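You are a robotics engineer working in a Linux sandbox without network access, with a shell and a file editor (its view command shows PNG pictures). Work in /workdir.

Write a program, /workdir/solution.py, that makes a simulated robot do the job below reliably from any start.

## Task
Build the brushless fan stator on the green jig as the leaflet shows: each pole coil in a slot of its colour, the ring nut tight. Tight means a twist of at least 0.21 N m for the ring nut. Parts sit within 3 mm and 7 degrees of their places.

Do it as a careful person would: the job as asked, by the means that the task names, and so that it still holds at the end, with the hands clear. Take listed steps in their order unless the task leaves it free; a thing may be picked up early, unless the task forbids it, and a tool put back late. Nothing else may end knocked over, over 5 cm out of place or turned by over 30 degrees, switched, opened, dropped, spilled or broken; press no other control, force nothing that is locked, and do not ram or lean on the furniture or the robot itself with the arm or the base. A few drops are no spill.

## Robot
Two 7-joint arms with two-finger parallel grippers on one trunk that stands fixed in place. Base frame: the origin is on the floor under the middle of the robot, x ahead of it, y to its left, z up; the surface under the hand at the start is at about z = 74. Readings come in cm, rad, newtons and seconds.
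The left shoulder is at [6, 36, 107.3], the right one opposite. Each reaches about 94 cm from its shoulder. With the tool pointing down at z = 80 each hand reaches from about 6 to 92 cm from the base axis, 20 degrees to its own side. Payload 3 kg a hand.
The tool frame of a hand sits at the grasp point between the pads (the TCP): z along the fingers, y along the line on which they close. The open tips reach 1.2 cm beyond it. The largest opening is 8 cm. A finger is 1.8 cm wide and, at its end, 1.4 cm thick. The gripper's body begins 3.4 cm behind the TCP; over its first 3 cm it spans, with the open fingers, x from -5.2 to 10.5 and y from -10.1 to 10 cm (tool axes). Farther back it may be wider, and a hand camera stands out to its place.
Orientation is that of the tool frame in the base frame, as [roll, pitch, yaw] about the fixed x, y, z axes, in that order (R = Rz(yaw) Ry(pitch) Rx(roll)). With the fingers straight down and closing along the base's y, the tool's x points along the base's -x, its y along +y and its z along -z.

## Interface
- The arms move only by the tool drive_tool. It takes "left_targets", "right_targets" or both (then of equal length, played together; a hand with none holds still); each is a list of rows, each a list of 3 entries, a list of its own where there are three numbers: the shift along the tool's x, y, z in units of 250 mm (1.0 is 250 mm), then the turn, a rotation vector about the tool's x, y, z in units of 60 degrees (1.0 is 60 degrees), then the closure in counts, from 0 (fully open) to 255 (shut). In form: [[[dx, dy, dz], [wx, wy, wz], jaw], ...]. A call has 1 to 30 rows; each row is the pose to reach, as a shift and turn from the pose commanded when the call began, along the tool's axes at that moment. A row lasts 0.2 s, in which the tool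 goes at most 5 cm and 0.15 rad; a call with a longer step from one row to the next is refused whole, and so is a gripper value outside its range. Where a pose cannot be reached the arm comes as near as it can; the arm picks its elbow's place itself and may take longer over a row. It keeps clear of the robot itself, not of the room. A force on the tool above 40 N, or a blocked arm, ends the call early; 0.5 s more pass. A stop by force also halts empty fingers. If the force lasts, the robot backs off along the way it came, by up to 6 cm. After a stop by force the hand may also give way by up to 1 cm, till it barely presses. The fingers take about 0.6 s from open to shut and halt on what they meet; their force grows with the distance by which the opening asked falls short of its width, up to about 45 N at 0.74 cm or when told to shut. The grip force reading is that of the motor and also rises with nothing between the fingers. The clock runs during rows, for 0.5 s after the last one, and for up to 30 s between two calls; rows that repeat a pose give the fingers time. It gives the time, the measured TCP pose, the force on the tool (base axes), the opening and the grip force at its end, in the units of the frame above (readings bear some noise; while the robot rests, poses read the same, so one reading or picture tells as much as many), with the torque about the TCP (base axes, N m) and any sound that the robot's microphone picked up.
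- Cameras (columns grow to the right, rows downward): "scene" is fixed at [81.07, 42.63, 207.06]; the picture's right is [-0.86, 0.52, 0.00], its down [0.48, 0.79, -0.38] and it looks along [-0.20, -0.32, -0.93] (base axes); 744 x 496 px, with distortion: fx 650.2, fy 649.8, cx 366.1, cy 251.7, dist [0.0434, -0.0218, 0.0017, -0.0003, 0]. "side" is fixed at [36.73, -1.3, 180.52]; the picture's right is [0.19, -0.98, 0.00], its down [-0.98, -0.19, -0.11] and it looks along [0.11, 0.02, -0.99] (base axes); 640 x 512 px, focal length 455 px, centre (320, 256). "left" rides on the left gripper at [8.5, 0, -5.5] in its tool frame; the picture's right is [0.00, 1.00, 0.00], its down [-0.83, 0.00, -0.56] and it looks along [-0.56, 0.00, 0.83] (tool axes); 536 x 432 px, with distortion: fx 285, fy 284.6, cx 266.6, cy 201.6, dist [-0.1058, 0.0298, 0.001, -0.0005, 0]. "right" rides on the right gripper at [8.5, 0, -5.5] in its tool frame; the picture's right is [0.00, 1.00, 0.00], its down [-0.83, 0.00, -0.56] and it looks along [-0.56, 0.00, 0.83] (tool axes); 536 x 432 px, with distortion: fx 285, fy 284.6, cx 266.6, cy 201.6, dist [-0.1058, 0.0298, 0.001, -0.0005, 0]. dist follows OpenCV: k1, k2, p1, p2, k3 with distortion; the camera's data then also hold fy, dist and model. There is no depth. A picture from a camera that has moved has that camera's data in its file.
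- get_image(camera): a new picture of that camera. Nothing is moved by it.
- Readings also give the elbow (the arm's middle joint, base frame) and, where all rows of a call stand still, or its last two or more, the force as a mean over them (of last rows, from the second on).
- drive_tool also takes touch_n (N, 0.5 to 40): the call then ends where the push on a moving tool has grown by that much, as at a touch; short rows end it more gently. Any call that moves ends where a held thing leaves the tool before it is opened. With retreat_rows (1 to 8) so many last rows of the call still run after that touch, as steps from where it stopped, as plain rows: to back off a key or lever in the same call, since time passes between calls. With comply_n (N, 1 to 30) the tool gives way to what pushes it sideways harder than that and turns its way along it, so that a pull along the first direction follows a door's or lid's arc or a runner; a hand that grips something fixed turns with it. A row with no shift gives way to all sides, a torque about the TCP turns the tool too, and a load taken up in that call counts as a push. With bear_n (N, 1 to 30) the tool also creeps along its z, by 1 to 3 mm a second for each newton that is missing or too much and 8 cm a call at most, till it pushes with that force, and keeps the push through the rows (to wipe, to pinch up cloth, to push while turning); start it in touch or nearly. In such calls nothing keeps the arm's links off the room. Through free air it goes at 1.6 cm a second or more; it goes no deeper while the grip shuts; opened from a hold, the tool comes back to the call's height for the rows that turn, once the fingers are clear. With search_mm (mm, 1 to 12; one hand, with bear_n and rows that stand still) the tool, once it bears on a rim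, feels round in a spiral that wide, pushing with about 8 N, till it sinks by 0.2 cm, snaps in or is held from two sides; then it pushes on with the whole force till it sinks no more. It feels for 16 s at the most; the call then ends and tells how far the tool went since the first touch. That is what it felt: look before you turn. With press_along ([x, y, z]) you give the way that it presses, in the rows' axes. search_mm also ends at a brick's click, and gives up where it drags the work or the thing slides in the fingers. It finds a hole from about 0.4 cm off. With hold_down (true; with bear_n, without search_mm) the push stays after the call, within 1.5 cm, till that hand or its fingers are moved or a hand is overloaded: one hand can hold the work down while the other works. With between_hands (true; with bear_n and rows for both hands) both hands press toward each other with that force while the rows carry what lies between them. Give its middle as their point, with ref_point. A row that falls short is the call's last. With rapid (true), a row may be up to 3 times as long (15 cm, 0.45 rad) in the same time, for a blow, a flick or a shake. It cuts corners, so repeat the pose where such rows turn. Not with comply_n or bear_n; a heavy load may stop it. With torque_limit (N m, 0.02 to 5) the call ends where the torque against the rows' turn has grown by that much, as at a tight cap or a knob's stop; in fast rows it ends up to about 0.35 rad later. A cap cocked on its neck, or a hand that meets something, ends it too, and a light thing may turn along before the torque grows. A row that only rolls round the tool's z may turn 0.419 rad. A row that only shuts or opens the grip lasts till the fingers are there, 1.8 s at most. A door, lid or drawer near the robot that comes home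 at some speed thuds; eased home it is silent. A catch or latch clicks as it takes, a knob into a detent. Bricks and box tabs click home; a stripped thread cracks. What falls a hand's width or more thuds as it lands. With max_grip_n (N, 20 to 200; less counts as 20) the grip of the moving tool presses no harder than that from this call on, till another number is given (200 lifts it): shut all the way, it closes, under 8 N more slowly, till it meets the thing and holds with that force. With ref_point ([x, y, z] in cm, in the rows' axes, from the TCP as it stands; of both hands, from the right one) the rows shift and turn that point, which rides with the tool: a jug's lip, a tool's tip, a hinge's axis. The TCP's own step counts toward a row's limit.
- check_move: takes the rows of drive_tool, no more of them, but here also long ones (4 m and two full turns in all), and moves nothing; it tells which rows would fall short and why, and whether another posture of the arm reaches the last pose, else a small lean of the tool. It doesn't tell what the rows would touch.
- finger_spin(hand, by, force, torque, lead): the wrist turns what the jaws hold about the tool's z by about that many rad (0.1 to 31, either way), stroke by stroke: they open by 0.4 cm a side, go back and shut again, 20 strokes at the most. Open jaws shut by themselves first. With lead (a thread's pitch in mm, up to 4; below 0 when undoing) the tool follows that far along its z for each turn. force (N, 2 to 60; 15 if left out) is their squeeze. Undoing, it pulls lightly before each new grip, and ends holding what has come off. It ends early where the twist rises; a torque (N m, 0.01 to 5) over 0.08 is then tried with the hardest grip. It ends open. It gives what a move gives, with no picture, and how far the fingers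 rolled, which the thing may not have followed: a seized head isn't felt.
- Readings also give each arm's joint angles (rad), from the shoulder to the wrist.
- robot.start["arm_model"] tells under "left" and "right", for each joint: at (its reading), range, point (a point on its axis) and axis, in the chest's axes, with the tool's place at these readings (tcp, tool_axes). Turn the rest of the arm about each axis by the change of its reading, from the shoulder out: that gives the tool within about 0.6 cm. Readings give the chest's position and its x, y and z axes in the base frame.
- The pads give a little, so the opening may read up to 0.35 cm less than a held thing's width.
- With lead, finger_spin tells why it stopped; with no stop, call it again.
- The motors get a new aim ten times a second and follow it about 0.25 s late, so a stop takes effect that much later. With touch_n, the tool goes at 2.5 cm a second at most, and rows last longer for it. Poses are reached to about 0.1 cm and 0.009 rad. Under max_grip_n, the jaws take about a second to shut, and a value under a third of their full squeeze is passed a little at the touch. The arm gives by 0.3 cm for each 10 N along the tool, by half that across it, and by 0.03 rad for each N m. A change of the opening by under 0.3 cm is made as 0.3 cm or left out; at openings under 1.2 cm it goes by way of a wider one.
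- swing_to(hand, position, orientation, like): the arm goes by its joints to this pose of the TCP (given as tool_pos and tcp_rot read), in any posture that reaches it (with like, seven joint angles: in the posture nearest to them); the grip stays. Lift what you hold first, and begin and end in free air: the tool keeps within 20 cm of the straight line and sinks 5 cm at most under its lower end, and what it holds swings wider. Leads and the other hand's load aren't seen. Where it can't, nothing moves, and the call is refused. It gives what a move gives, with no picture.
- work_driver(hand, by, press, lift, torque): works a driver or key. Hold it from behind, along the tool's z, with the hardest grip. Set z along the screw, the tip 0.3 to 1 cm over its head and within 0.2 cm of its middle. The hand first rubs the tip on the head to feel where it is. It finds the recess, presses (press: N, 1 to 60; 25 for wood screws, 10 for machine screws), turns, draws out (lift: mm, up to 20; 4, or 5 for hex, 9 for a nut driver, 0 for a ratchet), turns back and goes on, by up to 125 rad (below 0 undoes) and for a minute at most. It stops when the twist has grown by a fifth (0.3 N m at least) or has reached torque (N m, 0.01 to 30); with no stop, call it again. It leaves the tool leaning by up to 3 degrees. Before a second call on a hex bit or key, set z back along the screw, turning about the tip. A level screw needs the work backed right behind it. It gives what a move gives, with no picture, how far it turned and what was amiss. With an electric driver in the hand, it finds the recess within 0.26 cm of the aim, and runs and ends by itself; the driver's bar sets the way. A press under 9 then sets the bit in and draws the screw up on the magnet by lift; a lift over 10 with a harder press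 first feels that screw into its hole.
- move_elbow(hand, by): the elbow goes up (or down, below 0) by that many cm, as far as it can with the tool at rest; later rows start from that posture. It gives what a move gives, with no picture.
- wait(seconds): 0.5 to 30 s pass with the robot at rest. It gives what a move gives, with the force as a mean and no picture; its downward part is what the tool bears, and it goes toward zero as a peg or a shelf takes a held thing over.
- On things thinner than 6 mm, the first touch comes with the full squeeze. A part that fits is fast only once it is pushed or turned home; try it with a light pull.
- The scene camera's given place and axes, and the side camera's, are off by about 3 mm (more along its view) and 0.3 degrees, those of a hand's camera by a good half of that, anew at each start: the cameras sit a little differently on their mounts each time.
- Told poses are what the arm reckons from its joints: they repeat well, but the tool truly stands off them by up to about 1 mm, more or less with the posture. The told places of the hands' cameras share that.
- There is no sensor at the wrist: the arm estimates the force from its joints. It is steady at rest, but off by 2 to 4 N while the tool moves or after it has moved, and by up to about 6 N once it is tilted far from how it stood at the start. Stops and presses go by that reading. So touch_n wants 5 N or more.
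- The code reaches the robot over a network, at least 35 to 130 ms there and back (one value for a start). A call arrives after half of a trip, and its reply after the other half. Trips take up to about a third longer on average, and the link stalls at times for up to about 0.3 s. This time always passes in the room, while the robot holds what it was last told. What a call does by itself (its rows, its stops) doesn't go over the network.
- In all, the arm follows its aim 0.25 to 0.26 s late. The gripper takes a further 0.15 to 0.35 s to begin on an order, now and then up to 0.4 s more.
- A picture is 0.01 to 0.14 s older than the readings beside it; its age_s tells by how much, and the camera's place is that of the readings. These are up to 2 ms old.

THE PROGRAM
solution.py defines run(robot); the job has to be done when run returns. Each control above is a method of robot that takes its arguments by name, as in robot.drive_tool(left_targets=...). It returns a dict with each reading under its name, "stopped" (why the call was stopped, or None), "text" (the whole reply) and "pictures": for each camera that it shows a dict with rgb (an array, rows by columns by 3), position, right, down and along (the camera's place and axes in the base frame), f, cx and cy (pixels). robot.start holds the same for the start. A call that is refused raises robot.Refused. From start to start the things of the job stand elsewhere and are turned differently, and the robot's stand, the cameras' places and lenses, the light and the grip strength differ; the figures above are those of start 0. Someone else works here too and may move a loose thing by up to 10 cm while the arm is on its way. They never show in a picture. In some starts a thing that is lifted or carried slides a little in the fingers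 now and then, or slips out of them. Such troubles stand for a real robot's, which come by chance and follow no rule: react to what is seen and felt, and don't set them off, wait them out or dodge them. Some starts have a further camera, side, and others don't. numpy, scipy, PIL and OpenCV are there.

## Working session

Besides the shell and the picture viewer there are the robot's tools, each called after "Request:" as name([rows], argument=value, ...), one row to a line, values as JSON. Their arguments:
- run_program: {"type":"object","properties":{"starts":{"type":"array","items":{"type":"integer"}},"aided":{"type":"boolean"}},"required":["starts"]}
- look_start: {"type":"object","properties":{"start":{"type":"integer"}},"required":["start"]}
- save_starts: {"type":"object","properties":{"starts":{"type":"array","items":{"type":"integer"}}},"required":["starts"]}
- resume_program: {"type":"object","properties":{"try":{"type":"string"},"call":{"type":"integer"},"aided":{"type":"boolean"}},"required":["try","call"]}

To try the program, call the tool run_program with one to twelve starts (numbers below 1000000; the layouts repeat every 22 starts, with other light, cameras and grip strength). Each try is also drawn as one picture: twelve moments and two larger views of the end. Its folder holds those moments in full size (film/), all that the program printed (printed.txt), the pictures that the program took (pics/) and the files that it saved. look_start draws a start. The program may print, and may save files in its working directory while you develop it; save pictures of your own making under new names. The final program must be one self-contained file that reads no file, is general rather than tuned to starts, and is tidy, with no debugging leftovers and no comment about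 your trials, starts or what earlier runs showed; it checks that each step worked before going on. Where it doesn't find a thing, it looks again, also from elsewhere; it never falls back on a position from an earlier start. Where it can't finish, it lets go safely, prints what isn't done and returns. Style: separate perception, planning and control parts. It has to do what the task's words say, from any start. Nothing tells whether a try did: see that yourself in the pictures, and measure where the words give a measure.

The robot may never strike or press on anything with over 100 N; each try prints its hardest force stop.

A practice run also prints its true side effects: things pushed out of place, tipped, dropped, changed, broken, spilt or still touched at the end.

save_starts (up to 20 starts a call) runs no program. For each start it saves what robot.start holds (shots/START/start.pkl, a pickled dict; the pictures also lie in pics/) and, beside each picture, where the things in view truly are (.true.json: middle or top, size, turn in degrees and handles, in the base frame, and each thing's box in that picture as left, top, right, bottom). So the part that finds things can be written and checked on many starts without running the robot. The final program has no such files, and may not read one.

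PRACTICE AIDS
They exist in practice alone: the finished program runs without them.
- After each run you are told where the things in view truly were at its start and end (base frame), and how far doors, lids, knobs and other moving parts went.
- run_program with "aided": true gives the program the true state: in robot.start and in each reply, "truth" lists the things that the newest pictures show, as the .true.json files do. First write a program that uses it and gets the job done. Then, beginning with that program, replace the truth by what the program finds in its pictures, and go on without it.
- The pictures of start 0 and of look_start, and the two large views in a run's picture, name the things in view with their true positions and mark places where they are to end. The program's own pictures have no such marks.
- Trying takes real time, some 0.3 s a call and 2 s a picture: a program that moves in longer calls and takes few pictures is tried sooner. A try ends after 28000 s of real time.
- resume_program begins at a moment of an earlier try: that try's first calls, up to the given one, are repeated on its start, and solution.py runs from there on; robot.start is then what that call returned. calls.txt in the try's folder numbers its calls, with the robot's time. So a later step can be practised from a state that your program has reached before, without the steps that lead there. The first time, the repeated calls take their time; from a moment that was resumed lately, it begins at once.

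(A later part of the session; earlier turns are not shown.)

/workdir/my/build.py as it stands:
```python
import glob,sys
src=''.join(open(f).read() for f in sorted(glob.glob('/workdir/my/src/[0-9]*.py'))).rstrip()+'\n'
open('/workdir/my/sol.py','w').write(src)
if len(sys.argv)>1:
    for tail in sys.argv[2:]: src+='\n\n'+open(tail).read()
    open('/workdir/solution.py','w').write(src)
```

```bash
cd /workdir/my/src; cat 40_scene* 50_reach* 60_plan*
```

```text
WORK_AREA = Grid((30, -66), (122, 58))
SURE_QUALITY = 0.56


class Scene:
    """What is known of the table: the hub, the things to keep clear of, the loose parts and the fitted ones."""

    def __init__(self, views, hub):
        self.hub = hub
        self.fitted = []        # kind and pose
        self.mishaps = []       # side and tool pose
        self.survey(views)

    def survey(self, views):
        self.table = TableMap(views, WORK_AREA)
        self.loose = weed(sighting for view in views for sighting in self.search(view, WORK_AREA, rests=1))
        self.surroundings = np.vstack([self.leaflet_points(), self.clutter_points()])

    def search(self, view, grid, rests, kinds=KINDS):
        """The parts that a picture shows on the table, each lying in one of its first so many ways."""
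        found, solids = [], self.jig_solids() + self.fitted_solids()
        for kind in kinds:
            for xy in likely_spots(view, kind, grid):
                spot = np.array([[*xy, TABLE_Z + kind.signature_height]])
                if self.table.could_hold(xy, kind.radius) and not hidden(solids, spot, view.eye):
                    found.append(examine(view, kind, xy, kind.rests[:rests]))
        return [sighting for sighting in found if sighting.credible]

    def revise(self, view, xy, radius, wanted):
        """Takes in what a new picture shows around a spot. The wanted kind may have fallen over."""
        def in_sight(part):
            return (np.abs(part.position[:2] - xy).max() < radius - 2
                    and unhidden.shows(place(part.pose, part.kind.shape.corners)).all())

        unhidden = view.past(self.jig_solids() + self.fitted_solids())
        grid = Grid(xy - radius, xy + radius)
        others = [kind for kind in KINDS if kind is not wanted]
        fresh = weed(self.search(view, grid, None, [wanted]) + self.search(view, grid, 1, others))
        self.loose = fresh + [old for old in self.loose if not in_sight(old) and all(
            distance_between(old.pose, new.pose) > 2.5 for new in fresh)]
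        return [sighting for sighting in fresh if sighting.kind is wanted]

    def missing(self, kind):
        return LEAFLET_ORDER.count(kind) - sum(fitted is kind for fitted, _ in self.fitted)

    def candidates(self, kind):
        """The best sightings of a kind, no more of them than are still to be fitted."""
        return sorted((part for part in self.loose if part.kind is kind), key=self.doubt)[:self.missing(kind)]

    def doubt(self, part):
        """Below zero for a sure sighting. Far from the jig lie the things of other jobs, which may look alike."""
        return SURE_QUALITY - part.quality + 0.01 * max(0, distance_between(part.pose, self.hub) - 35)

    def accounts_for(self, kind):
        return sum(self.doubt(part) < 0 for part in self.candidates(kind)) == self.missing(kind)

    def forget(self, part):
        self.loose = [other for other in self.loose if other is not part]

    def jig_solids(self):
        steps = [(JIG_RADIUS, JIG_TOP), (2.95, HUB_TOP), (0.75, SHAFT_TOP)]
        return [Prism("any", circle(radius, 16), TABLE_Z, top, at_height(self.hub, 0)) for radius, top in steps]

    def fitted_solids(self):
        return [block(*kind.shape.bounds, pose) for kind, pose in self.fitted if kind.is_coil]

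    def jig_points(self):
        rings = [(JIG_RADIUS, JIG_TOP), (JIG_RADIUS, JIG_TOP - 1.6), (4.7, JIG_TOP), (2.95, HUB_TOP)]
        points = [(*xy, z) for radius, z in rings for xy in circle(radius, 48)]
        points += [(*xy, z) for z in np.linspace(HUB_TOP, SHAFT_TOP, 9) for xy in circle(0.62, 8)]
        points += [(x, y, TABLE_Z + 0.7) for x in (-0.9, 0, 0.9) for y in (-8.1, -7.2, 7.2, 8.1)]       # its two ears
        return with_margin(place(at_height(self.hub, 0), np.array(points)), 0.3)

    def leaflet_points(self):
        slope = np.array([np.sin(LEAFLET_LEAN), 0, np.cos(LEAFLET_LEAN)])
        feet = np.array([(self.table.leaflet_foot(y), y, TABLE_Z) for y in WORK_AREA.ys[::5]])
        return with_margin(np.vstack([feet + along * slope for along in np.arange(0, LEAFLET_LENGTH + 1, 1.5)]), 1.0)

    def clutter_points(self):
        """Whatever else covers the table is taken to be a low heap."""
        xy = WORK_AREA.xy[::4, ::4]
        covered = (self.table.bare[::4, ::4] == 0) & (xy[..., 0] < self.table.leaflet_foot(xy[..., 1]) - 1)
        known = [(self.hub[:2, 3], 10.5)] + [(part.position[:2], part.kind.radius + 3) for part in self.loose]
        for middle, radius in known:
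            covered &= np.linalg.norm(xy - middle, axis=-1) > radius
        height = np.minimum(0.5 + ndimage.distance_transform_edt(covered), 4.2)
        return with_margin(np.dstack([xy, TABLE_Z + height])[covered], 0.0)

    def obstacles(self, but=None):
        """Points on everything in the hand's way, each with the distance to keep from it."""
        loose = [with_margin(place(part.pose, part.kind.shape.points), 0.35) for part in self.loose if part is not but]
        fitted = [with_margin(place(pose, kind.shape.points), 0.0) for kind, pose in self.fitted]
        return np.vstack([self.surroundings, self.jig_points()] + loose + fitted)


def with_margin(points, margin):
    return np.column_stack([points, np.full(len(points), margin)])


# ======================================================================================================================
# Planning
# ======================================================================================================================

SHOULDER = {"left": np.array([6.0, 36.0, 107.3]), "right": np.array([6.0, -36.0, 107.3])}
MID_ROLL = {"left": -45 * DEG, "right": 45 * DEG}
UPPER_ARM, FOREARM, FOREARM_KINK, WRIST_OFFSET, HAND_LENGTH = 32.66, 39.28, 12.1 * DEG, 8.8, 20.7
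HAND_DOWN = frame(-X, Y, -Z)


def hand_pose(position, yaw=0.0):
    """Fingers straight down; the camera looks toward the yaw."""
    return shift(*position) @ turn(Z * yaw) @ HAND_DOWN


def bearing(side, position):
    away = position[:2] - SHOULDER[side][:2]
    return np.arctan2(away[1], away[0])


def posture(side, tool):
    """With the elbow up: the reach to spare, the wrist's roll from the middle of its range, and its bend."""
    fingers = tool[:3, 2]
    flange = tool[:3, 3] - HAND_LENGTH * fingers - SHOULDER[side]
    forearm = unit(flange)
    for _ in range(3):
        ahead = forearm + 0.1 * unit(flange)
        outward = unit(ahead - (ahead @ fingers) * fingers)
        wrist = flange - WRIST_OFFSET * outward
        span = np.linalg.norm(wrist)
        dip = FOREARM_KINK + np.arccos(min(1, (span ** 2 + FOREARM ** 2 - UPPER_ARM ** 2) / (2 * span * FOREARM)))
        line = wrist / span
        forearm = line * np.cos(dip) - unit(Z - line[2] * line) * np.sin(dip)
    roll = np.arctan2(-outward @ tool[:3, 1], -outward @ tool[:3, 0])
    return UPPER_ARM + FOREARM - span, wrapped(roll - MID_ROLL[side]), np.arctan2(forearm @ outward, forearm @ fingers)


def strain(side, tool):
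    """A cost for how awkward a pose is for an arm; infinite where it is out of reach."""
    spare, roll, bend = posture(side, tool)
    lean = np.arccos(np.clip(-tool[2, 2], -1, 1))
    if spare < 0.2 or abs(roll) > 160 * DEG or bend < min(lean, 20 * DEG):
        return np.inf
    return 1 / spare + max(0, abs(roll) - 110 * DEG) / (40 * DEG) + 0.2 * abs(roll) + 2 * lean


def lean_of(tool):
    """The turn that takes the fingers from straight down to where they point, as a rotation vector."""
    return rotation_between(np.eye(4), turn_onto(-Z, tool[:3, 2]))


def hand_yaw(tool):
    return yaw_of(turn(-lean_of(tool)) @ tool @ HAND_DOWN)


def glide(side, start, end, step, step_angle=0.13):
    """Poses along the straight line to the end, rolling the way round that the wrist has room for."""
    way_round = (posture(side, end)[1] - posture(side, start)[1]
                 + bearing(side, end[:3, 3]) - bearing(side, start[:3, 3]))
    yaw, lean = hand_yaw(start), lean_of(start)
    yaw_change = way_round + wrapped(hand_yaw(end) - yaw - way_round)
    lean_change = lean_of(end) - lean
    sweep = abs(yaw_change) + np.linalg.norm(lean_change)
    count = int(np.ceil(max(distance_between(start, end) / step, sweep / step_angle, 1)))
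    return [moved_to(turn(lean + part * lean_change) @ turn(Z * (yaw + part * yaw_change)) @ HAND_DOWN,
                     start[:3, 3] + part * (end[:3, 3] - start[:3, 3])) for part in np.arange(1, count + 1) / count]


def raised(pose, by):
    return shift(z=by) @ pose


def at_height(pose, z):
    return raised(pose, z - pose[2, 3])



TRAVEL_Z, CARRY_Z = 89.0, 81.0
APPROACH_ROOM, RELEASE_ROOM = 1.4, 0.45         # how much wider than the part the fingers stand
COIL_SEAT = shift(4.02, 0, COILS[0].seat_z - HUB_TOP)       # in the frame of a slot
DOVETAIL_FOOT = np.array([-1.6, 0, -0.7])


def box_clearance(obstacles, pose, boxes):
    local = (obstacles[:, :3] - pose[:3, 3]) @ pose[:3, :3]
    near = np.all((local > boxes[:, 0].min(axis=0) - 3) & (local < boxes[:, 1].max(axis=0) + 3), axis=1)
    outside = np.maximum(boxes[:, None, 0] - local[near], local[near] - boxes[:, None, 1]).max(axis=2)
    return (outside - obstacles[near, 3]).min(initial=2.0)


def clearance(obstacles, tool, gap, load=None):
    """The room that is left around the hand and around its load."""
    boxes = hand_boxes(gap)
    lowest = tool[2, 3] + np.minimum(boxes[:, 0] * tool[2, :3], boxes[:, 1] * tool[2, :3]).sum(axis=1).min()
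    room = box_clearance(obstacles, tool, boxes) if lowest > TABLE_Z + 0.25 else -1.0
    if load:
        room = min(room, box_clearance(obstacles, tool @ load.pose, load.kind.shape.bounds[None]))
    return room


def room_from_above(obstacles, tool, gap):
    """The least room on the way straight down to a pose."""
    obstacles = obstacles[np.abs(obstacles[:, :2] - tool[:2, 3]).max(axis=1) < 30]
    room = np.inf
    for height in (0, 0.8, 1.6, 2.5, 3.5, 5, 7, 10):
        room = min(room, clearance(obstacles, raised(tool, height), gap))
        if room < -0.2:
            break
    return room


def route(side, start, goal, obstacles, gap, load=None):
    """Waypoints up, across and down, as low as is safe; None where there is no way."""
    if distance_between(start, at_height(goal, start[2, 3])) < 1.2 and angle_between(start, goal) < 11 * DEG:
        return [at_height(goal, max(start[2, 3], goal[2, 3])), goal]
    for z in np.arange(CARRY_Z if load else TRAVEL_Z, 108, 1.5):
        way = [at_height(start, max(z, start[2, 3])), at_height(goal, max(z, goal[2, 3])), goal]
        across = [way[0]] + glide(side, way[0], way[1], 1.0, 0.1)
        if all(clearance(obstacles, pose, gap, load) > 0.3 and posture(side, pose)[0] > 0.1 for pose in across):
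            return way
    return None


@dataclass(eq=False)
class Load:
    kind: Kind
    pose: np.ndarray        # in the tool's frame
    gap: float


@dataclass(eq=False)
class Grip:
    pose: np.ndarray        # of the tool, in the part's frame
    width: float
    square: bool = True     # false where the part will turn as the fingers shut


@dataclass(eq=False)
class Move:
    """An arm takes a part with a grip and brings it to a goal: its place in the stator, or a spot on the table."""
    side: str
    grip: Grip
    goal: np.ndarray
    final: bool
    cost: float


def effort(scene, side, tool):
    """The strain of a pose, and more for each time that something went wrong there."""
    mishaps = sum(side == their_side and distance_between(tool, pose) < 3 and angle_between(tool, pose) < 0.3
                  for their_side, pose in scene.mishaps)
    return strain(side, tool) + (1.5 * mishaps if mishaps < 3 else np.inf)


def fitting_grips(kind):
    """The grips with which a part can be fitted. A coil's dovetail has to point at the camera."""
    if not kind.is_coil:
        return [Grip(hand_pose((0, 0, 1.0), yaw), kind.width) for yaw in np.arange(24) * 15 * DEG]
    return [Grip(shift(0.35 + 0.8 * min(pitch, 0), 0, 0.9 + 2 * abs(pitch)) @ turn(Y * pitch) @ HAND_DOWN, kind.width)
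            for pitch in np.array([0, 4, -4, 7, -7, 10, -10]) * DEG]


def pinches(part):
    """Lines on which the fingers can shut squarely on a part: direction, middle and width, in its own frame."""
    kind, up = part.kind, part.pose[2, :3]
    if kind.is_coil:
        return [(Y, 0.3 * X, kind.width), (Y, 0 * X, kind.width), (X, 0 * X, 4.0), (Z, 0.3 * X, 3.0)]
    if abs(up[2]) > 0.95:
        return [(place(turn(Z * yaw), X), 0.1 * Z, kind.width) for yaw in np.arange(12) * 15 * DEG]
    return [(unit(np.cross(up, Z)), 0.1 * Z, kind.width)]


def square_grips(part):
    """Grips on the faces of a part as it lies, leaning by up to 50 degrees."""
    up = part.pose[2, :3]
    for (axis, middle, width), sign in itertools.product(pinches(part), (1, -1)):
        for pitch in np.arange(-50, 51, 5) * DEG if abs(axis @ up) < 0.45 else ():
            fingers = place(turn(axis * pitch), -unit(up - (up @ axis) * axis))
            for short in (0.55, 0.9, 1.25):
                yield Grip(frame(np.cross(sign * axis, fingers), sign * axis, fingers, middle - short * fingers), width)


def skew_grips(part):
    """Grips on whatever the fingers meet, for a part that lies awkwardly; the hand may also lean sideways."""
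    shape, to_part = part.kind.shape, moved_to(inverse(part.pose), 0.3 * X * part.kind.is_coil)
    for yaw, roll, pitch, aside in itertools.product(range(0, 360, 10), (0, 6, -6, 12, -12), range(-48, 49, 4),
                                                     (0, 0.6, -0.6)):
        pose = to_part @ turn(Z * yaw * DEG) @ turn(X * roll * DEG) @ turn(Y * pitch * DEG) @ shift(aside) @ HAND_DOWN
        points = place(inverse(pose), shape.edge_points)
        points = points[np.abs(points[:, 0]) < 1.1]
        for tips in points[:, 2].min() + np.array([1.0, 1.4, 1.8]):
            met, met_higher = (points[points[:, 2] < depth, 1] for depth in (tips, tips - 0.6))
            if np.ptp(met) < np.ptp(met_higher) + 0.25:
                yield Grip(pose @ shift(0, (met.min() + met.max()) / 2, tips - 1.2), np.ptp(met), square=False)


def passes_over(part, grip):
    """Whether the fingers get down to a grip and shut on it without meeting the rest of the part."""
    points = part.kind.shape.points
    beside = points[np.abs(place(inverse(grip.pose), points)[:, 1]) > grip.width / 2 + 0.25]
    return all(clearance(with_margin(place(part.pose, beside), 0.1), raised(part.pose @ grip.pose, height),
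                         grip.width + room) > 0 for height, room in ((0, 0), (0, APPROACH_ROOM), (0.8, APPROACH_ROOM)))


def seats(kind, hub, fitted):
    """The poses in which a part may end."""
    if not kind.is_coil:
        turns = np.arange(0, 2 * np.pi, kind.period or 30 * DEG)
        return [at_height(hub, kind.seat_z) @ turn(Z * yaw) for yaw in turns]
    poses = [hub @ turn(Z * slot * 60 * DEG) @ COIL_SEAT for slot in range(6) if SLOT_COLOURS[slot] == kind.signature]
    return [pose for pose in poses if all(distance_between(pose, taken) > 2 for _, taken in fitted)]


def lowest_release(tool):
    """Over the shaft the hand's body has to stay above its tip; a ring drops the rest of the way."""
    return at_height(tool, max(tool[2, 3], SHAFT_TOP - 3.4 + 0.15))


def fitting_move(scene, part, sides, obstacles):
    """The easiest way to take a part straight to its place, or None."""
    if tilt_of(part.pose) > 10 * DEG:
        return None
    options = []
    for side, grip in itertools.product(sides, fitting_grips(part.kind)):
        pick = part.pose @ grip.pose
        pick_cost = effort(scene, side, pick) + 0.3 * sides.index(side)
        for seat in seats(part.kind, scene.hub, scene.fitted) if np.isfinite(pick_cost) else ():
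            cost = pick_cost + effort(scene, side, seat @ grip.pose) + 0.1 * angle_between(pick, seat @ grip.pose)
            if np.isfinite(cost):
                options.append(Move(side, grip, seat, True, cost))
    rooms = {}
    for wanted_room, move in itertools.product((0.6, 0.0), sorted(options, key=lambda move: move.cost)):
        if move.grip not in rooms:
            rooms[move.grip] = room_from_above(obstacles, part.pose @ move.grip.pose, move.grip.width + APPROACH_ROOM)
        if rooms[move.grip] > wanted_room and (
                not part.kind.is_coil or room_from_above(obstacles, move.goal @ move.grip.pose, move.grip.width) > -0.1):
            return move
    return None


def free_spots(scene, obstacles, near, count=5):
    """Spots of bare table with much room around them, handy to the hub and to a given place."""
    xy = WORK_AREA.xy[::8, ::8].reshape(-1, 2)
    from_hub = np.linalg.norm(xy - scene.hub[:2, 3], axis=1)
    reach = np.min([np.linalg.norm(xy - SHOULDER[side][:2], axis=1) for side in SIDES], axis=0)
    xy = xy[(from_hub > 13) & (from_hub < 32) & (reach < 74) & (reach > 42)]
    room = cKDTree(obstacles[:, :2]).query(xy)[0]
    cost = 0.05 * np.linalg.norm(xy - near[:2], axis=1) - 0.5 * np.minimum(room, 9)
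    spots = []
    for index in np.argsort(cost):
        if room[index] > 5 and all(np.linalg.norm(xy[index] - spot) > 7 for spot in spots):
            spots.append(xy[index])
    return spots[:count]


def set_down_options(kind, grip, rest, spots):
    """Poses in which to put a held part down so that it comes to lie as wanted, with a cost for any tilt."""
    for tilt in (0, 15 * DEG, -15 * DEG) if grip.square else (0,):
        tipped = kind.resting(rest, 0, (0, 0)) @ turn(grip.pose[:3, 1] * tilt)
        tipped = raised(tipped, TABLE_Z - place(tipped, kind.shape.corners)[:, 2].min())
        if np.linalg.norm(lean_of(tipped @ grip.pose)) < 52 * DEG:
            for (rank, spot), yaw in itertools.product(enumerate(spots), np.arange(12) * 30 * DEG):
                yield 0.3 * rank + 6 * abs(tilt), shift(*spot) @ turn(Z * yaw) @ tipped


def staging_move(scene, part, picks, sides, obstacles):
    """The easiest way to put a part down where it can be taken for fitting, or else to get it nearer to that.

    picks lists the cost, side and grip of each way to take it.
    """
    kind, down = part.kind, -part.pose[2, :3]
    spots = free_spots(scene, obstacles, part.position)
    lying = int(np.argmax([unit(np.array(rest, float)) @ down for rest in kind.rests]))
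    for rest in list(kind.rests[:min(lying, 2)]) + [down] if lying else kind.rests[:1]:
        options = []
        for pick_cost, side, grip in picks:
            for cost, goal in set_down_options(kind, grip, rest, spots) if grip.square or rest @ down > 0.95 else ():
                cost += pick_cost + effort(scene, side, goal @ grip.pose) + 0.1 * angle_between(part.pose, goal)
                if np.isfinite(cost):
                    options.append(Move(side, grip, goal, False, cost))
        best = None
        for move in sorted(options, key=lambda move: move.cost):
            if best and move.cost > best.cost - 0.8:
                break
            if room_from_above(obstacles, move.goal @ move.grip.pose, move.grip.width + APPROACH_ROOM) < 0.5:
                continue
            if rest is not kind.rests[0]:
                return move
            staged = replace(part, pose=kind.resting(rest, yaw_of(move.goal), move.goal[:2, 3]))
            then = fitting_move(scene, staged, sides, obstacles)
            if then and (best is None or move.cost + then.cost < best.cost):
                best = replace(move, cost=move.cost + then.cost)
        if best:
            return best
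    return None


def ways_to_take(scene, part, grips, obstacles, least_room):
    """The cost, side and grip of the easiest ways to take a part as it lies."""
    reachable = [(*min((effort(scene, side, part.pose @ grip.pose), side) for side in SIDES), grip) for grip in grips]
    picks = []
    for cost, side, grip in sorted(reachable, key=lambda pick: pick[0]):
        if np.isinf(cost) or len(picks) > 400:
            break
        pick = part.pose @ grip.pose
        room = room_from_above(obstacles, pick, grip.width + APPROACH_ROOM)
        if room > least_room and passes_over(part, grip):
            shallow, aslant = pick[:3, 2] @ (part.position - pick[:3, 3]), abs(pick[2, 1])
            cost += 0.3 * (grip.width != part.kind.width) + 0.3 * shallow + 3 * aslant
            picks.append((cost + 1.5 * max(0, 1 - room) + 3 * max(0, 0.3 - room), side, grip))
    return sorted(picks, key=lambda pick: pick[0])


def plan_move(scene, part, sides):
    """What to do next with a part, or None; sides lists the arms, the one to prefer first."""
    obstacles = scene.obstacles(but=part)
    move = fitting_move(scene, part, sides, obstacles)
    for grips, least_room in ((square_grips, 0), (skew_grips, -0.2)):
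        if move is None:
            picks = ways_to_take(scene, part, grips(part), obstacles, least_room)
            to_be_righted = tilt_of(part.pose) > 10 * DEG and grips is square_grips
            move = staging_move(scene, part, picks if to_be_righted else picks[:6], sides, obstacles)
    return move


def spare_place(scene, side, tool, load):
    """A pose on the table for a part that can't be fitted as it is held, or None."""
    obstacles, held = scene.obstacles(), tool @ load.pose
    rest = max(load.kind.rests, key=lambda rest: -held[2, :3] @ unit(np.array(rest, float)))
    grip = Grip(inverse(load.pose), load.gap)
    options = [(cost + effort(scene, side, goal @ grip.pose), goal)
               for cost, goal in set_down_options(load.kind, grip, rest, free_spots(scene, obstacles, tool[:3, 3]))]
    for cost, goal in sorted(options, key=lambda option: option[0]):
        if np.isfinite(cost) and room_from_above(obstacles, goal @ grip.pose, load.gap + APPROACH_ROOM) > 0.3:
            return goal
    return None


def seating_pose(seat, load):
    """The tool's pose that puts its load on a seat. A tip too small to be measured well isn't made up for."""
    tool = seat @ inverse(load.pose)
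    if np.linalg.norm(lean_of(tool)) < 2.5 * DEG:
        tool = turn(-lean_of(tool)) @ tool
    leading = DOVETAIL_FOOT if load.kind.is_coil else -0.7 * Z
    return shift(*(place(seat, leading) - place(tool @ load.pose, leading))) @ tool


def nearest_alike(kind, pose, reference):
    """Of the poses in which a part looks the same, the nearest to a given one."""
    twist = yaw_of(inverse(reference) @ pose)
    return pose @ turn(Z * ((wrapped(twist, kind.period) if kind.period else 0) - twist))


def hover_pose(obstacles, pick, gaps):
    """Drawn back along the fingers from a grip, so that the camera sees the part, and high enough to be free."""
    pose = pick @ shift(z=-10)
    while pose[2, 3] < 96 and min(room_from_above(obstacles, pose, gap) for gap in gaps) < 0.3:
        pose = raised(pose, 1)
    return pose


def viewpoint(side, xy, height, roll=0.0):
    """A pose from which the camera looks down on a spot, drawn back where the arm is too short; None if too far."""
    outward = np.r_[unit(xy - SHOULDER[side][:2]), 0]
    for back in np.arange(0, 18, 1.0):
        pose = hand_pose(np.r_[xy, height] - back * outward, bearing(side, xy) + roll)
        if posture(side, pose)[0] > 2.0 and np.isfinite(strain(side, pose)):
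            return pose
    return None


def nearest_side(xy):
    return min(SIDES, key=lambda side: np.linalg.norm(xy - SHOULDER[side][:2]))
```

```bash
cd /workdir/my/src; cat 70_arm* 80_job*
```

```text
# ======================================================================================================================
# Control
# ======================================================================================================================

class Setback(Exception):
    """A step didn't work; the caller looks at how things stand and tries again."""


def jaw_for(gap):
    return int(np.clip(round(255 * (1 - gap / FULL_GAP)), 0, 255))


class Arm:
    """Moves one arm through poses. Every call starts from the measured pose, so errors don't add up."""

    MAX_ROWS, MAX_TURN = 28, 2.6

    def __init__(self, robot, side):
        self.robot, self.side = robot, side
        self.jaw = 0
        self.mount_error, self.table_colour = np.zeros(3), None
        self.read(robot.start)
        self.easy_joints = self.joints

    def read(self, reply):
        self.pose = shift(*reply[f"{self.side}_tool_pos"])
        self.pose[:3, :3] = Rotation.from_euler("xyz", reply[f"{self.side}_tcp_rot"]).as_matrix()
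        self.gap = reply[f"{self.side}_finger_gap"]
        self.joints = list(reply[f"{self.side}_joint angles"])

    def order(self, control, **arguments):
        """Calls one of the robot's controls; returns why it stopped early, or None."""
        try:
            reply = control(**arguments)
        except self.robot.Refused as refusal:
            raise Setback(f"the robot refused: {refusal}") from None
        self.read(reply)
        return reply["stopped"]

    def rows(self, poses):
        return [[(place(inverse(self.pose), pose[:3, 3]) / 25).tolist(),
                 (rotation_between(self.pose, pose) / (60 * DEG)).tolist(), self.jaw] for pose in poses]

    def drive(self, poses, **options):
        """Runs through the poses in as few calls as may be; returns why the robot stopped early, or None."""
        poses = list(poses)
        while poses:
            count = len(list(itertools.takewhile(lambda pose: angle_between(self.pose, pose) < self.MAX_TURN,
                                                 poses[:self.MAX_ROWS])))
            if distance_between(self.pose, poses[0]) > 4.95 or angle_between(self.pose, poses[0]) > 0.149:
                return "the arm fell short"
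            stopped = self.order(self.robot.drive_tool, **{f"{self.side}_targets": self.rows(poses[:count])}, **options)
            if stopped:
                return stopped
            poses = poses[count:]
        return None

    def follow(self, waypoints, step=4.0, settle=2):
        """Goes through free air along straight lines, and checks that the hand got there."""
        poses = [self.pose]
        for waypoint in waypoints:
            poses += glide(self.side, poses[-1], waypoint, step)
        stopped = self.drive(poses[1:] + poses[-1:] * settle)
        if stopped:
            raise Setback(stopped)
        if distance_between(self.pose, poses[-1]) > 0.6 or angle_between(self.pose, poses[-1]) > 0.04:
            raise Setback(f"the {self.side} arm fell short")

    def trim(self, target, within=0.025):
        """Takes out what is left of the last move's error."""
        for _ in range(3):
            if distance_between(self.pose, target) < within and angle_between(self.pose, target) < 0.006:
                break
            self.follow([target])

    def feel(self, target, step=0.4):
        """Goes slowly toward the target and stops at a touch; returns whether there was one."""
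        stopped = self.drive(glide(self.side, self.pose, target, step), touch_n=6)
        if stopped and "force on the tool changed" not in stopped:
            raise Setback(stopped)
        return bool(stopped)

    def feel_round(self):
        """From a touch on a rim, circles under a light push till what is held sinks in."""
        self.drive([self.pose] * 2, bear_n=8, search_mm=4)

    def untwist(self):
        """Swings the joints back to a posture like that of the start; the hand ends where it is."""
        orientation = Rotation.from_matrix(self.pose[:3, :3]).as_euler("xyz").tolist()
        self.order(self.robot.swing_to, hand=self.side, position=self.pose[:3, 3].tolist(), orientation=orientation,
                   like=self.easy_joints)

    def open_to(self, gap):
        self.jaw = jaw_for(gap)
        self.drive([self.pose] * 2)

    def shut(self):
        self.jaw = 255
        self.drive([self.pose])

    def spin(self, by, torque):
        """Turns what the fingers hold along the thread; returns whether the twist rose to the torque."""
        lead = THREAD_PITCH_MM * float(np.sign(by))
        stopped = self.order(self.robot.finger_spin, hand=self.side, by=by, torque=torque, lead=lead)
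        self.jaw = jaw_for(self.gap)
        return "rose to the torque" in (stopped or "")

    def look(self):
        picture = self.robot.get_image(camera=self.side)["pictures"][self.side]
        if self.table_colour is None:
            self.table_colour = table_colour(picture)
        return View(picture, self.gap, self.mount_error, self.table_colour)


# ======================================================================================================================
# The job
# ======================================================================================================================

OUTWARD = {"left": 1, "right": -1}
NUT_TORQUE = 0.32                       # N m, half as much again as counts as tight
NUT_GRIP = 0.85                         # the height of the TCP over the nut's middle
SLOT_PLAY = 0.2                         # by which a coil is drawn in against the hub
COIL_HOVER, COIL_ENTRY = 5.2, 1.75      # heights over the seat: for measuring, and just clear of the hub
SLOT_OFFSETS = [(0, 0), (0.08, 0), (0, 0.08), (0, -0.08), (-0.08, 0), (0.16, 0)]


class GiveUp(Exception):
    """The job can't be finished."""


class Builder:
    def __init__(self, robot):
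        self.arms = {side: Arm(robot, side) for side in SIDES}
        self.arm = self.arms["right"]
        self.hubs = {}          # the hub's pose as each arm reckons it
        self.scene = None
        self.load = None
        self.move = None        # the move under way

    # Moving about

    def travel(self, goal):
        arm = self.arm
        obstacles = self.scene.obstacles() if self.scene else with_margin(np.zeros((0, 3)), 0)
        way = route(arm.side, arm.pose, goal, obstacles, arm.gap, self.load)
        if way is None:
            raise Setback("no free way for the hand")
        arm.follow(way, step=2.5 if self.load else 4.0)
        self.check_load()

    def park(self):
        parked = hand_pose((66, 52 * OUTWARD[self.arm.side], 106))
        if distance_between(self.arm.pose, parked) > 1:
            self.travel(parked)

    def sides(self):
        """Both sides, that of the working arm first."""
        return sorted(SIDES, key=lambda side: side != self.arm.side)

    def use(self, side):
        """One arm works at a time, while the other keeps out of its way."""
        if side != self.arm.side:
            self.park()
            self.arm = self.arms[side]
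        if abs(self.arm.joints[0]) > 2.0:       # the shoulder has flipped over, which cuts the arm's reach
            self.park()
            self.arm.untwist()

    def holds_load(self):
        return self.load is not None and self.arm.gap > self.load.gap - 0.8

    def check_load(self):
        if self.load and not self.holds_load():
            raise Setback("it has slipped out")

    # Looking

    def look_from(self, pose):
        """A picture from a pose, or from as near to it as the arm gets."""
        with suppress(Setback):
            self.travel(pose)
        return self.arm.look()

    def overview(self, spots):
        """Pictures of the whole table, each arm taking those of its own side."""
        views = []
        for side in self.sides():
            self.use(side)
            views += [self.look_from(hand_pose((x, y * OUTWARD[side], 106))) for x, y in spots]
        return views

    def get_bearings(self):
        views = []
        for spots in ([(42, 22), (68, 22)], [(55, 38), (55, 8), (74, 12)]):
            views += self.overview(spots)
            hub = find_hub(views, WORK_AREA)
            if hub is not None:
                break
        else:
            raise GiveUp("the jig wasn't found")
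        self.scene = Scene(views, hub)
        for side in self.sides():
            self.use(side)
            self.calibrate_arm()
        if not self.hubs:
            raise GiveUp("the hub couldn't be measured")
        self.scene.hub = next(iter(self.hubs.values()))
        self.hubs = {side: self.hubs.get(side, self.scene.hub) for side in SIDES}

    def calibrate_arm(self):
        arm, hub, views = self.arm, self.scene.hub, []
        for height, roll in ((88.5, -100), (88.5, 0), (88.5, 100), (90, 50), (90, -50), (90, -140)):
            pose = viewpoint(arm.side, hub[:2, 3], height, MID_ROLL[arm.side] + roll * DEG)
            if pose is not None:
                views.append(self.look_from(pose))
            result = calibrate(views[-4:], hub) if len(views) >= 3 else None
            if result:
                arm.mount_error, self.hubs[arm.side] = result
                return

    def look_around(self, kind, xy, height, roll=0.0):
        """Looks at a spot from above with the nearer arm."""
        side = self.arm.side if viewpoint(self.arm.side, xy, height) is not None else nearest_side(xy)
        pose = viewpoint(side, xy, height, roll)
        if pose is not None:
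            self.use(side)
            self.scene.revise(self.look_from(pose), xy, 0.9 * (height - TABLE_Z), kind)

    def search(self, kind, near):
        """Looks from more and more places, till all the parts of a kind that aren't fitted are known."""
        hub = self.scene.hub[:2, 3]
        looks = [(near, 94, 0), (near, 100, 90 * DEG)]
        looks += [(hub + 9 * np.array([np.cos(angle), np.sin(angle)]), 97, 0) for angle in np.arange(4) * np.pi / 2]
        for look in looks:
            if self.scene.accounts_for(kind):
                return
            self.look_around(kind, *look)
        if not self.scene.accounts_for(kind):
            for view in self.overview([(42, 22), (68, 22)]):
                self.scene.revise(view, place(view.tool, Z)[:2], 40, kind)

    # Handling

    def choose(self, kind):
        """The next move with a part of this kind."""
        if not any(self.scene.doubt(part) < 0 for part in self.scene.candidates(kind)):
            doubtful = self.scene.candidates(kind)
            self.search(kind, doubtful[0].position[:2] if doubtful else self.scene.hub[:2, 3])
        sides = self.sides()
        plans = [(part, plan_move(self.scene, part, sides)) for part in self.scene.candidates(kind)]
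        plans = [(part, move) for part, move in plans if move]
        if not plans:
            raise GiveUp(f"no {kind.name} was found that the hand can take")
        return min(plans, key=lambda plan: (not plan[1].final, sides.index(plan[1].side)))

    def approach(self, part, move):
        """Brings the hand over a part and looks again. Returns the part as now seen, or None if it has moved."""
        self.use(move.side)
        arm, gap = self.arm, move.grip.width + APPROACH_ROOM
        self.travel(hover_pose(self.scene.obstacles(), part.pose @ move.grip.pose, (arm.gap, gap)))
        arm.open_to(gap)
        for seen in self.scene.revise(arm.look(), part.position[:2], 13, part.kind):
            seen.pose = nearest_alike(seen.kind, seen.pose, part.pose)
            if distance_between(seen.pose, part.pose) < 1.0 and angle_between(seen.pose, part.pose) < 10 * DEG:
                pick = seen.pose @ move.grip.pose
                room = room_from_above(self.scene.obstacles(but=seen), pick, gap)
                return seen if room > -0.25 and posture(arm.side, pick)[0] > 0.1 else None
        self.search(part.kind, part.position[:2])
        return None

    def close_on(self, pick):
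        """Comes down to a grip and shuts the fingers, unless they meet something on the way."""
        self.travel(raised(pick, 3.2))
        if self.arm.feel(pick, step=0.5) and self.arm.pose[2, 3] > pick[2, 3] + 0.3:
            raise Setback("the fingers met something on the way down")
        self.arm.shut()

    def grasp(self, part, grip):
        arm, pick = self.arm, part.pose @ grip.pose
        self.close_on(pick)
        if arm.gap < 1.0 or (grip.square and abs(arm.gap - grip.width) > 0.45):
            raise Setback("the fingers didn't get hold of it")
        self.scene.forget(part)
        along_pads = place(inverse(arm.pose), pick[:3, 3]) * (1, 0, 1)
        self.load = Load(part.kind, shift(*along_pads) @ inverse(grip.pose), arm.gap)

    def let_go(self, room, rise):
        self.arm.open_to(min(self.arm.gap + room, FULL_GAP))
        self.load = None
        self.arm.follow([raised(self.arm.pose, rise)], step=2.0)

    def set_down(self, goal):
        kind, tool = self.load.kind, goal @ inverse(self.load.pose)
        self.travel(raised(tool, 1.5))
        self.arm.feel(raised(tool, -0.2), step=0.3)
        self.check_load()
        self.let_go(APPROACH_ROOM, 4.0)
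        self.scene.loose.append(Sighting(kind, goal, self.arm.pose[:3, 3], 0.0, SURE_QUALITY + 0.1, 1.0))

    def put_away(self):
        """Puts the held part on a free spot or, for want of one, on what lies below it."""
        arm = self.arm
        arm.follow([raised(arm.pose, 1.0)], step=0.5)
        goal = spare_place(self.scene, arm.side, arm.pose, self.load)
        if goal is not None:
            self.set_down(goal)
        else:
            arm.feel(at_height(arm.pose, TABLE_Z + 1.5))
            self.let_go(APPROACH_ROOM, 4.0)

    # Fitting

    def own(self, seat):
        """A seat as the working arm reckons it."""
        return self.hubs[self.arm.side] @ inverse(self.scene.hub) @ seat

    def measure_load(self):
        view = self.arm.look()
        self.load.pose = measure_hold(view, self.load.kind, self.load.pose)
        return view

    def look_at_stator(self):
        return self.arm.look().past(self.scene.jig_solids()[2:])

    def slide_home(self, target):
        """Lowers a coil, going on from wherever the slot has pushed the hand. Returns whether it is seated."""
        arm, aim = self.arm, raised(target, -0.4)
        for _ in range(5):
            before = arm.pose[2, 3]
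            arm.feel(aim, step=0.2)
            self.check_load()
            if arm.pose[2, 3] < target[2, 3] + 0.2 or arm.pose[2, 3] > before - 0.08:
                break
            aim = moved_to(aim, (*arm.pose[:2, 3], aim[2, 3]))
        return arm.pose[2, 3] < target[2, 3] + 0.2

    def fit_coil(self, seat):
        arm, hub, in_hub = self.arm, self.hubs[self.arm.side], inverse(self.scene.hub) @ seat
        for offset in SLOT_OFFSETS:
            self.travel(raised(hub @ in_hub @ inverse(self.load.pose), COIL_HOVER))
            seen = measure_hub(self.measure_load(), hub)
            if seen is not None and distance_between(seen, hub) < 0.3:
                hub = moved_to(hub, (*seen[:2, 3], HUB_TOP))
            target = seating_pose(hub @ in_hub @ shift(*offset), self.load)
            if room_from_above(self.scene.obstacles(), target, arm.gap) < -0.3:
                raise Setback("it has slid too far in the fingers")
            arm.follow([raised(target, COIL_ENTRY)], step=1.5)
            arm.trim(raised(target, COIL_ENTRY))
            if self.slide_home(target):
                arm.feel(shift(*(-SLOT_PLAY * seat[:3, 0] + 0.05 * Z)) @ arm.pose, step=0.05)
                self.let_go(RELEASE_ROOM, 90 - arm.pose[2, 3])
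                return
            arm.follow([at_height(arm.pose, target[2, 3] + COIL_ENTRY + 0.5)], step=0.5)
        raise Setback("it doesn't enter its slot")

    def fit_ring(self, seat):
        arm, kind, seat = self.arm, self.load.kind, self.own(seat)
        entry = SHAFT_TOP + 1.2 - kind.seat_z
        self.travel(raised(seat @ inverse(self.load.pose), entry + 0.5))
        self.measure_load()
        target = seating_pose(seat, self.load)
        arm.follow([raised(target, entry)], step=1.5)
        arm.trim(raised(target, entry))
        end = lowest_release(raised(target, -0.3))
        arm.feel(end, step=0.2 if kind is NUT else 0.4)
        for _ in range(2):
            if self.holds_load() and arm.pose[2, 3] > end[2, 3] + 0.5:
                arm.feel_round()
        self.check_load()
        if arm.pose[2, 3] > end[2, 3] + 0.6:
            raise Setback("it doesn't go down the shaft")
        self.let_go(APPROACH_ROOM, 91 - arm.pose[2, 3])

    def feels_seated(self, kind, move):
        """Takes hold at the seat, to feel whether a part is there, and presses it down."""
        arm, room = self.arm, RELEASE_ROOM if kind.is_coil else APPROACH_ROOM
        arm.open_to(kind.width + room)
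        self.close_on(lowest_release(self.own(move.goal) @ move.grip.pose))
        there = abs(arm.gap - kind.width) < 0.35
        if there:
            arm.feel(lowest_release(raised(arm.pose, -0.8)), step=0.2)
        self.let_go(room, 91 - arm.pose[2, 3])
        return there

    def confirm(self, kind, move):
        """Books a part as fitted if it is seen on its seat or, where the picture leaves doubt, felt there."""
        seated = looks_seated(self.look_at_stator(), kind, self.own(move.goal)) or self.feels_seated(kind, move)
        if seated:
            self.scene.fitted.append((kind, move.goal))
        return seated

    def screw_down(self, height, back_off):
        """Turns the nut from a height on its thread; returns whether the twist rose, and its height then."""
        arm, hub = self.arm, self.hubs[self.arm.side]
        arm.open_to(NUT.width + APPROACH_ROOM)
        self.close_on(moved_to(arm.pose, (*hub[:2, 3], height + NUT_GRIP)))
        if abs(arm.gap - NUT.width) > 0.45:
            raise Setback("the fingers didn't get hold of the nut")
        if back_off:
            arm.spin(-np.pi, NUT_TORQUE)
            arm.shut()
        arm.feel(raised(arm.pose, -0.3), step=0.1)
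        twisted = False
        for _ in range(6):
            if not twisted and arm.pose[2, 3] > TIGHT_NUT_Z + NUT_GRIP - 0.4:
                twisted = arm.spin(25, NUT_TORQUE)
        return twisted, arm.pose[2, 3] - NUT_GRIP

    def tighten(self):
        """The nut is tight once the twist has risen to the torque with the nut at the foot of its thread."""
        arm, twisted, height = self.arm, False, NUT.seat_z
        for _ in range(4):
            try:
                twisted, height = self.screw_down(height, back_off=twisted)
            except Setback as setback:
                print(f"Setback in tightening: {setback}")
                twisted = False
            self.let_go(APPROACH_ROOM, 91 - arm.pose[2, 3])
            height = measure_nut(self.look_at_stator(), self.hubs[arm.side]) or height
            if twisted and height < TIGHT_NUT_Z + 0.4:
                return
        raise GiveUp("the ring nut couldn't be tightened")

    # The order of the work

    def advance(self, kind):
        """Takes a part one move further: to its seat, or to a spot from which it can be fitted."""
        part, move = self.choose(kind)
        part, self.move = self.approach(part, move), move
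        if part is None:
            return
        self.grasp(part, move.grip)
        if move.final:
            (self.fit_coil if kind.is_coil else self.fit_ring)(move.goal)
            if not self.confirm(kind, move):
                raise Setback("it isn't on its seat")
        else:
            self.set_down(move.goal)

    def recover(self, kind):
        """Gets the hand empty and free, and finds the part again. It may have dropped onto its seat."""
        arm, move, spot = self.arm, self.move, self.arm.pose[:2, 3]
        if self.holds_load():
            self.put_away()
            return
        self.let_go(APPROACH_ROOM, 1.0)
        if move and move.final and np.linalg.norm(spot - move.goal[:2, 3]) < 1.5:
            self.travel(viewpoint(arm.side, spot, 91))
            if self.confirm(kind, move):
                return
        self.look_around(kind, spot, 92)
        self.search(kind, spot)

    def install(self, kind):
        missing, step, self.move = self.scene.missing(kind), self.advance, None
        for _ in range(24):
            try:
                step(kind)
                step = self.advance
            except Setback as setback:
                print(f"Setback with the {kind.name}: {setback}")
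                self.scene.mishaps.append((self.arm.side, self.arm.pose))
                step = self.recover
            if self.scene.missing(kind) < missing:
                return
        raise GiveUp(f"the {kind.name} couldn't be fitted")

    def build(self):
        self.get_bearings()
        for kind in LEAFLET_ORDER:
            self.install(kind)
        self.tighten()

    def stand_down(self):
        """Lets go safely and takes the hand clear of the work."""
        try:
            if self.holds_load():
                self.put_away()
            elif self.arm.pose[2, 3] < TRAVEL_Z:
                self.let_go(RELEASE_ROOM, 1.0)
            self.park()
        except Setback as setback:
            print(f"The {self.arm.side} hand couldn't be taken clear: {setback}")


def run(robot):
    builder = Builder(robot)
    try:
        builder.build()
        print("The stator is built and its ring nut is tight.")
    except (GiveUp, Setback) as reason:
        left = LEAFLET_ORDER[len(builder.scene.fitted) if builder.scene else 0:]
        steps = [f"fit the {kind.name}" for kind in left] + ["tighten the ring nut"]
        print(f"Stopped: {reason}. Not done: {', '.join(steps)}.")
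    builder.stand_down()
```

```bash
cd /workdir/my; python3 build.py run log.py; ls /workdir/runs | tail -5; nproc
```

```text
013_start8
013_start9
014_start5
015_start5
016_start17
2
```

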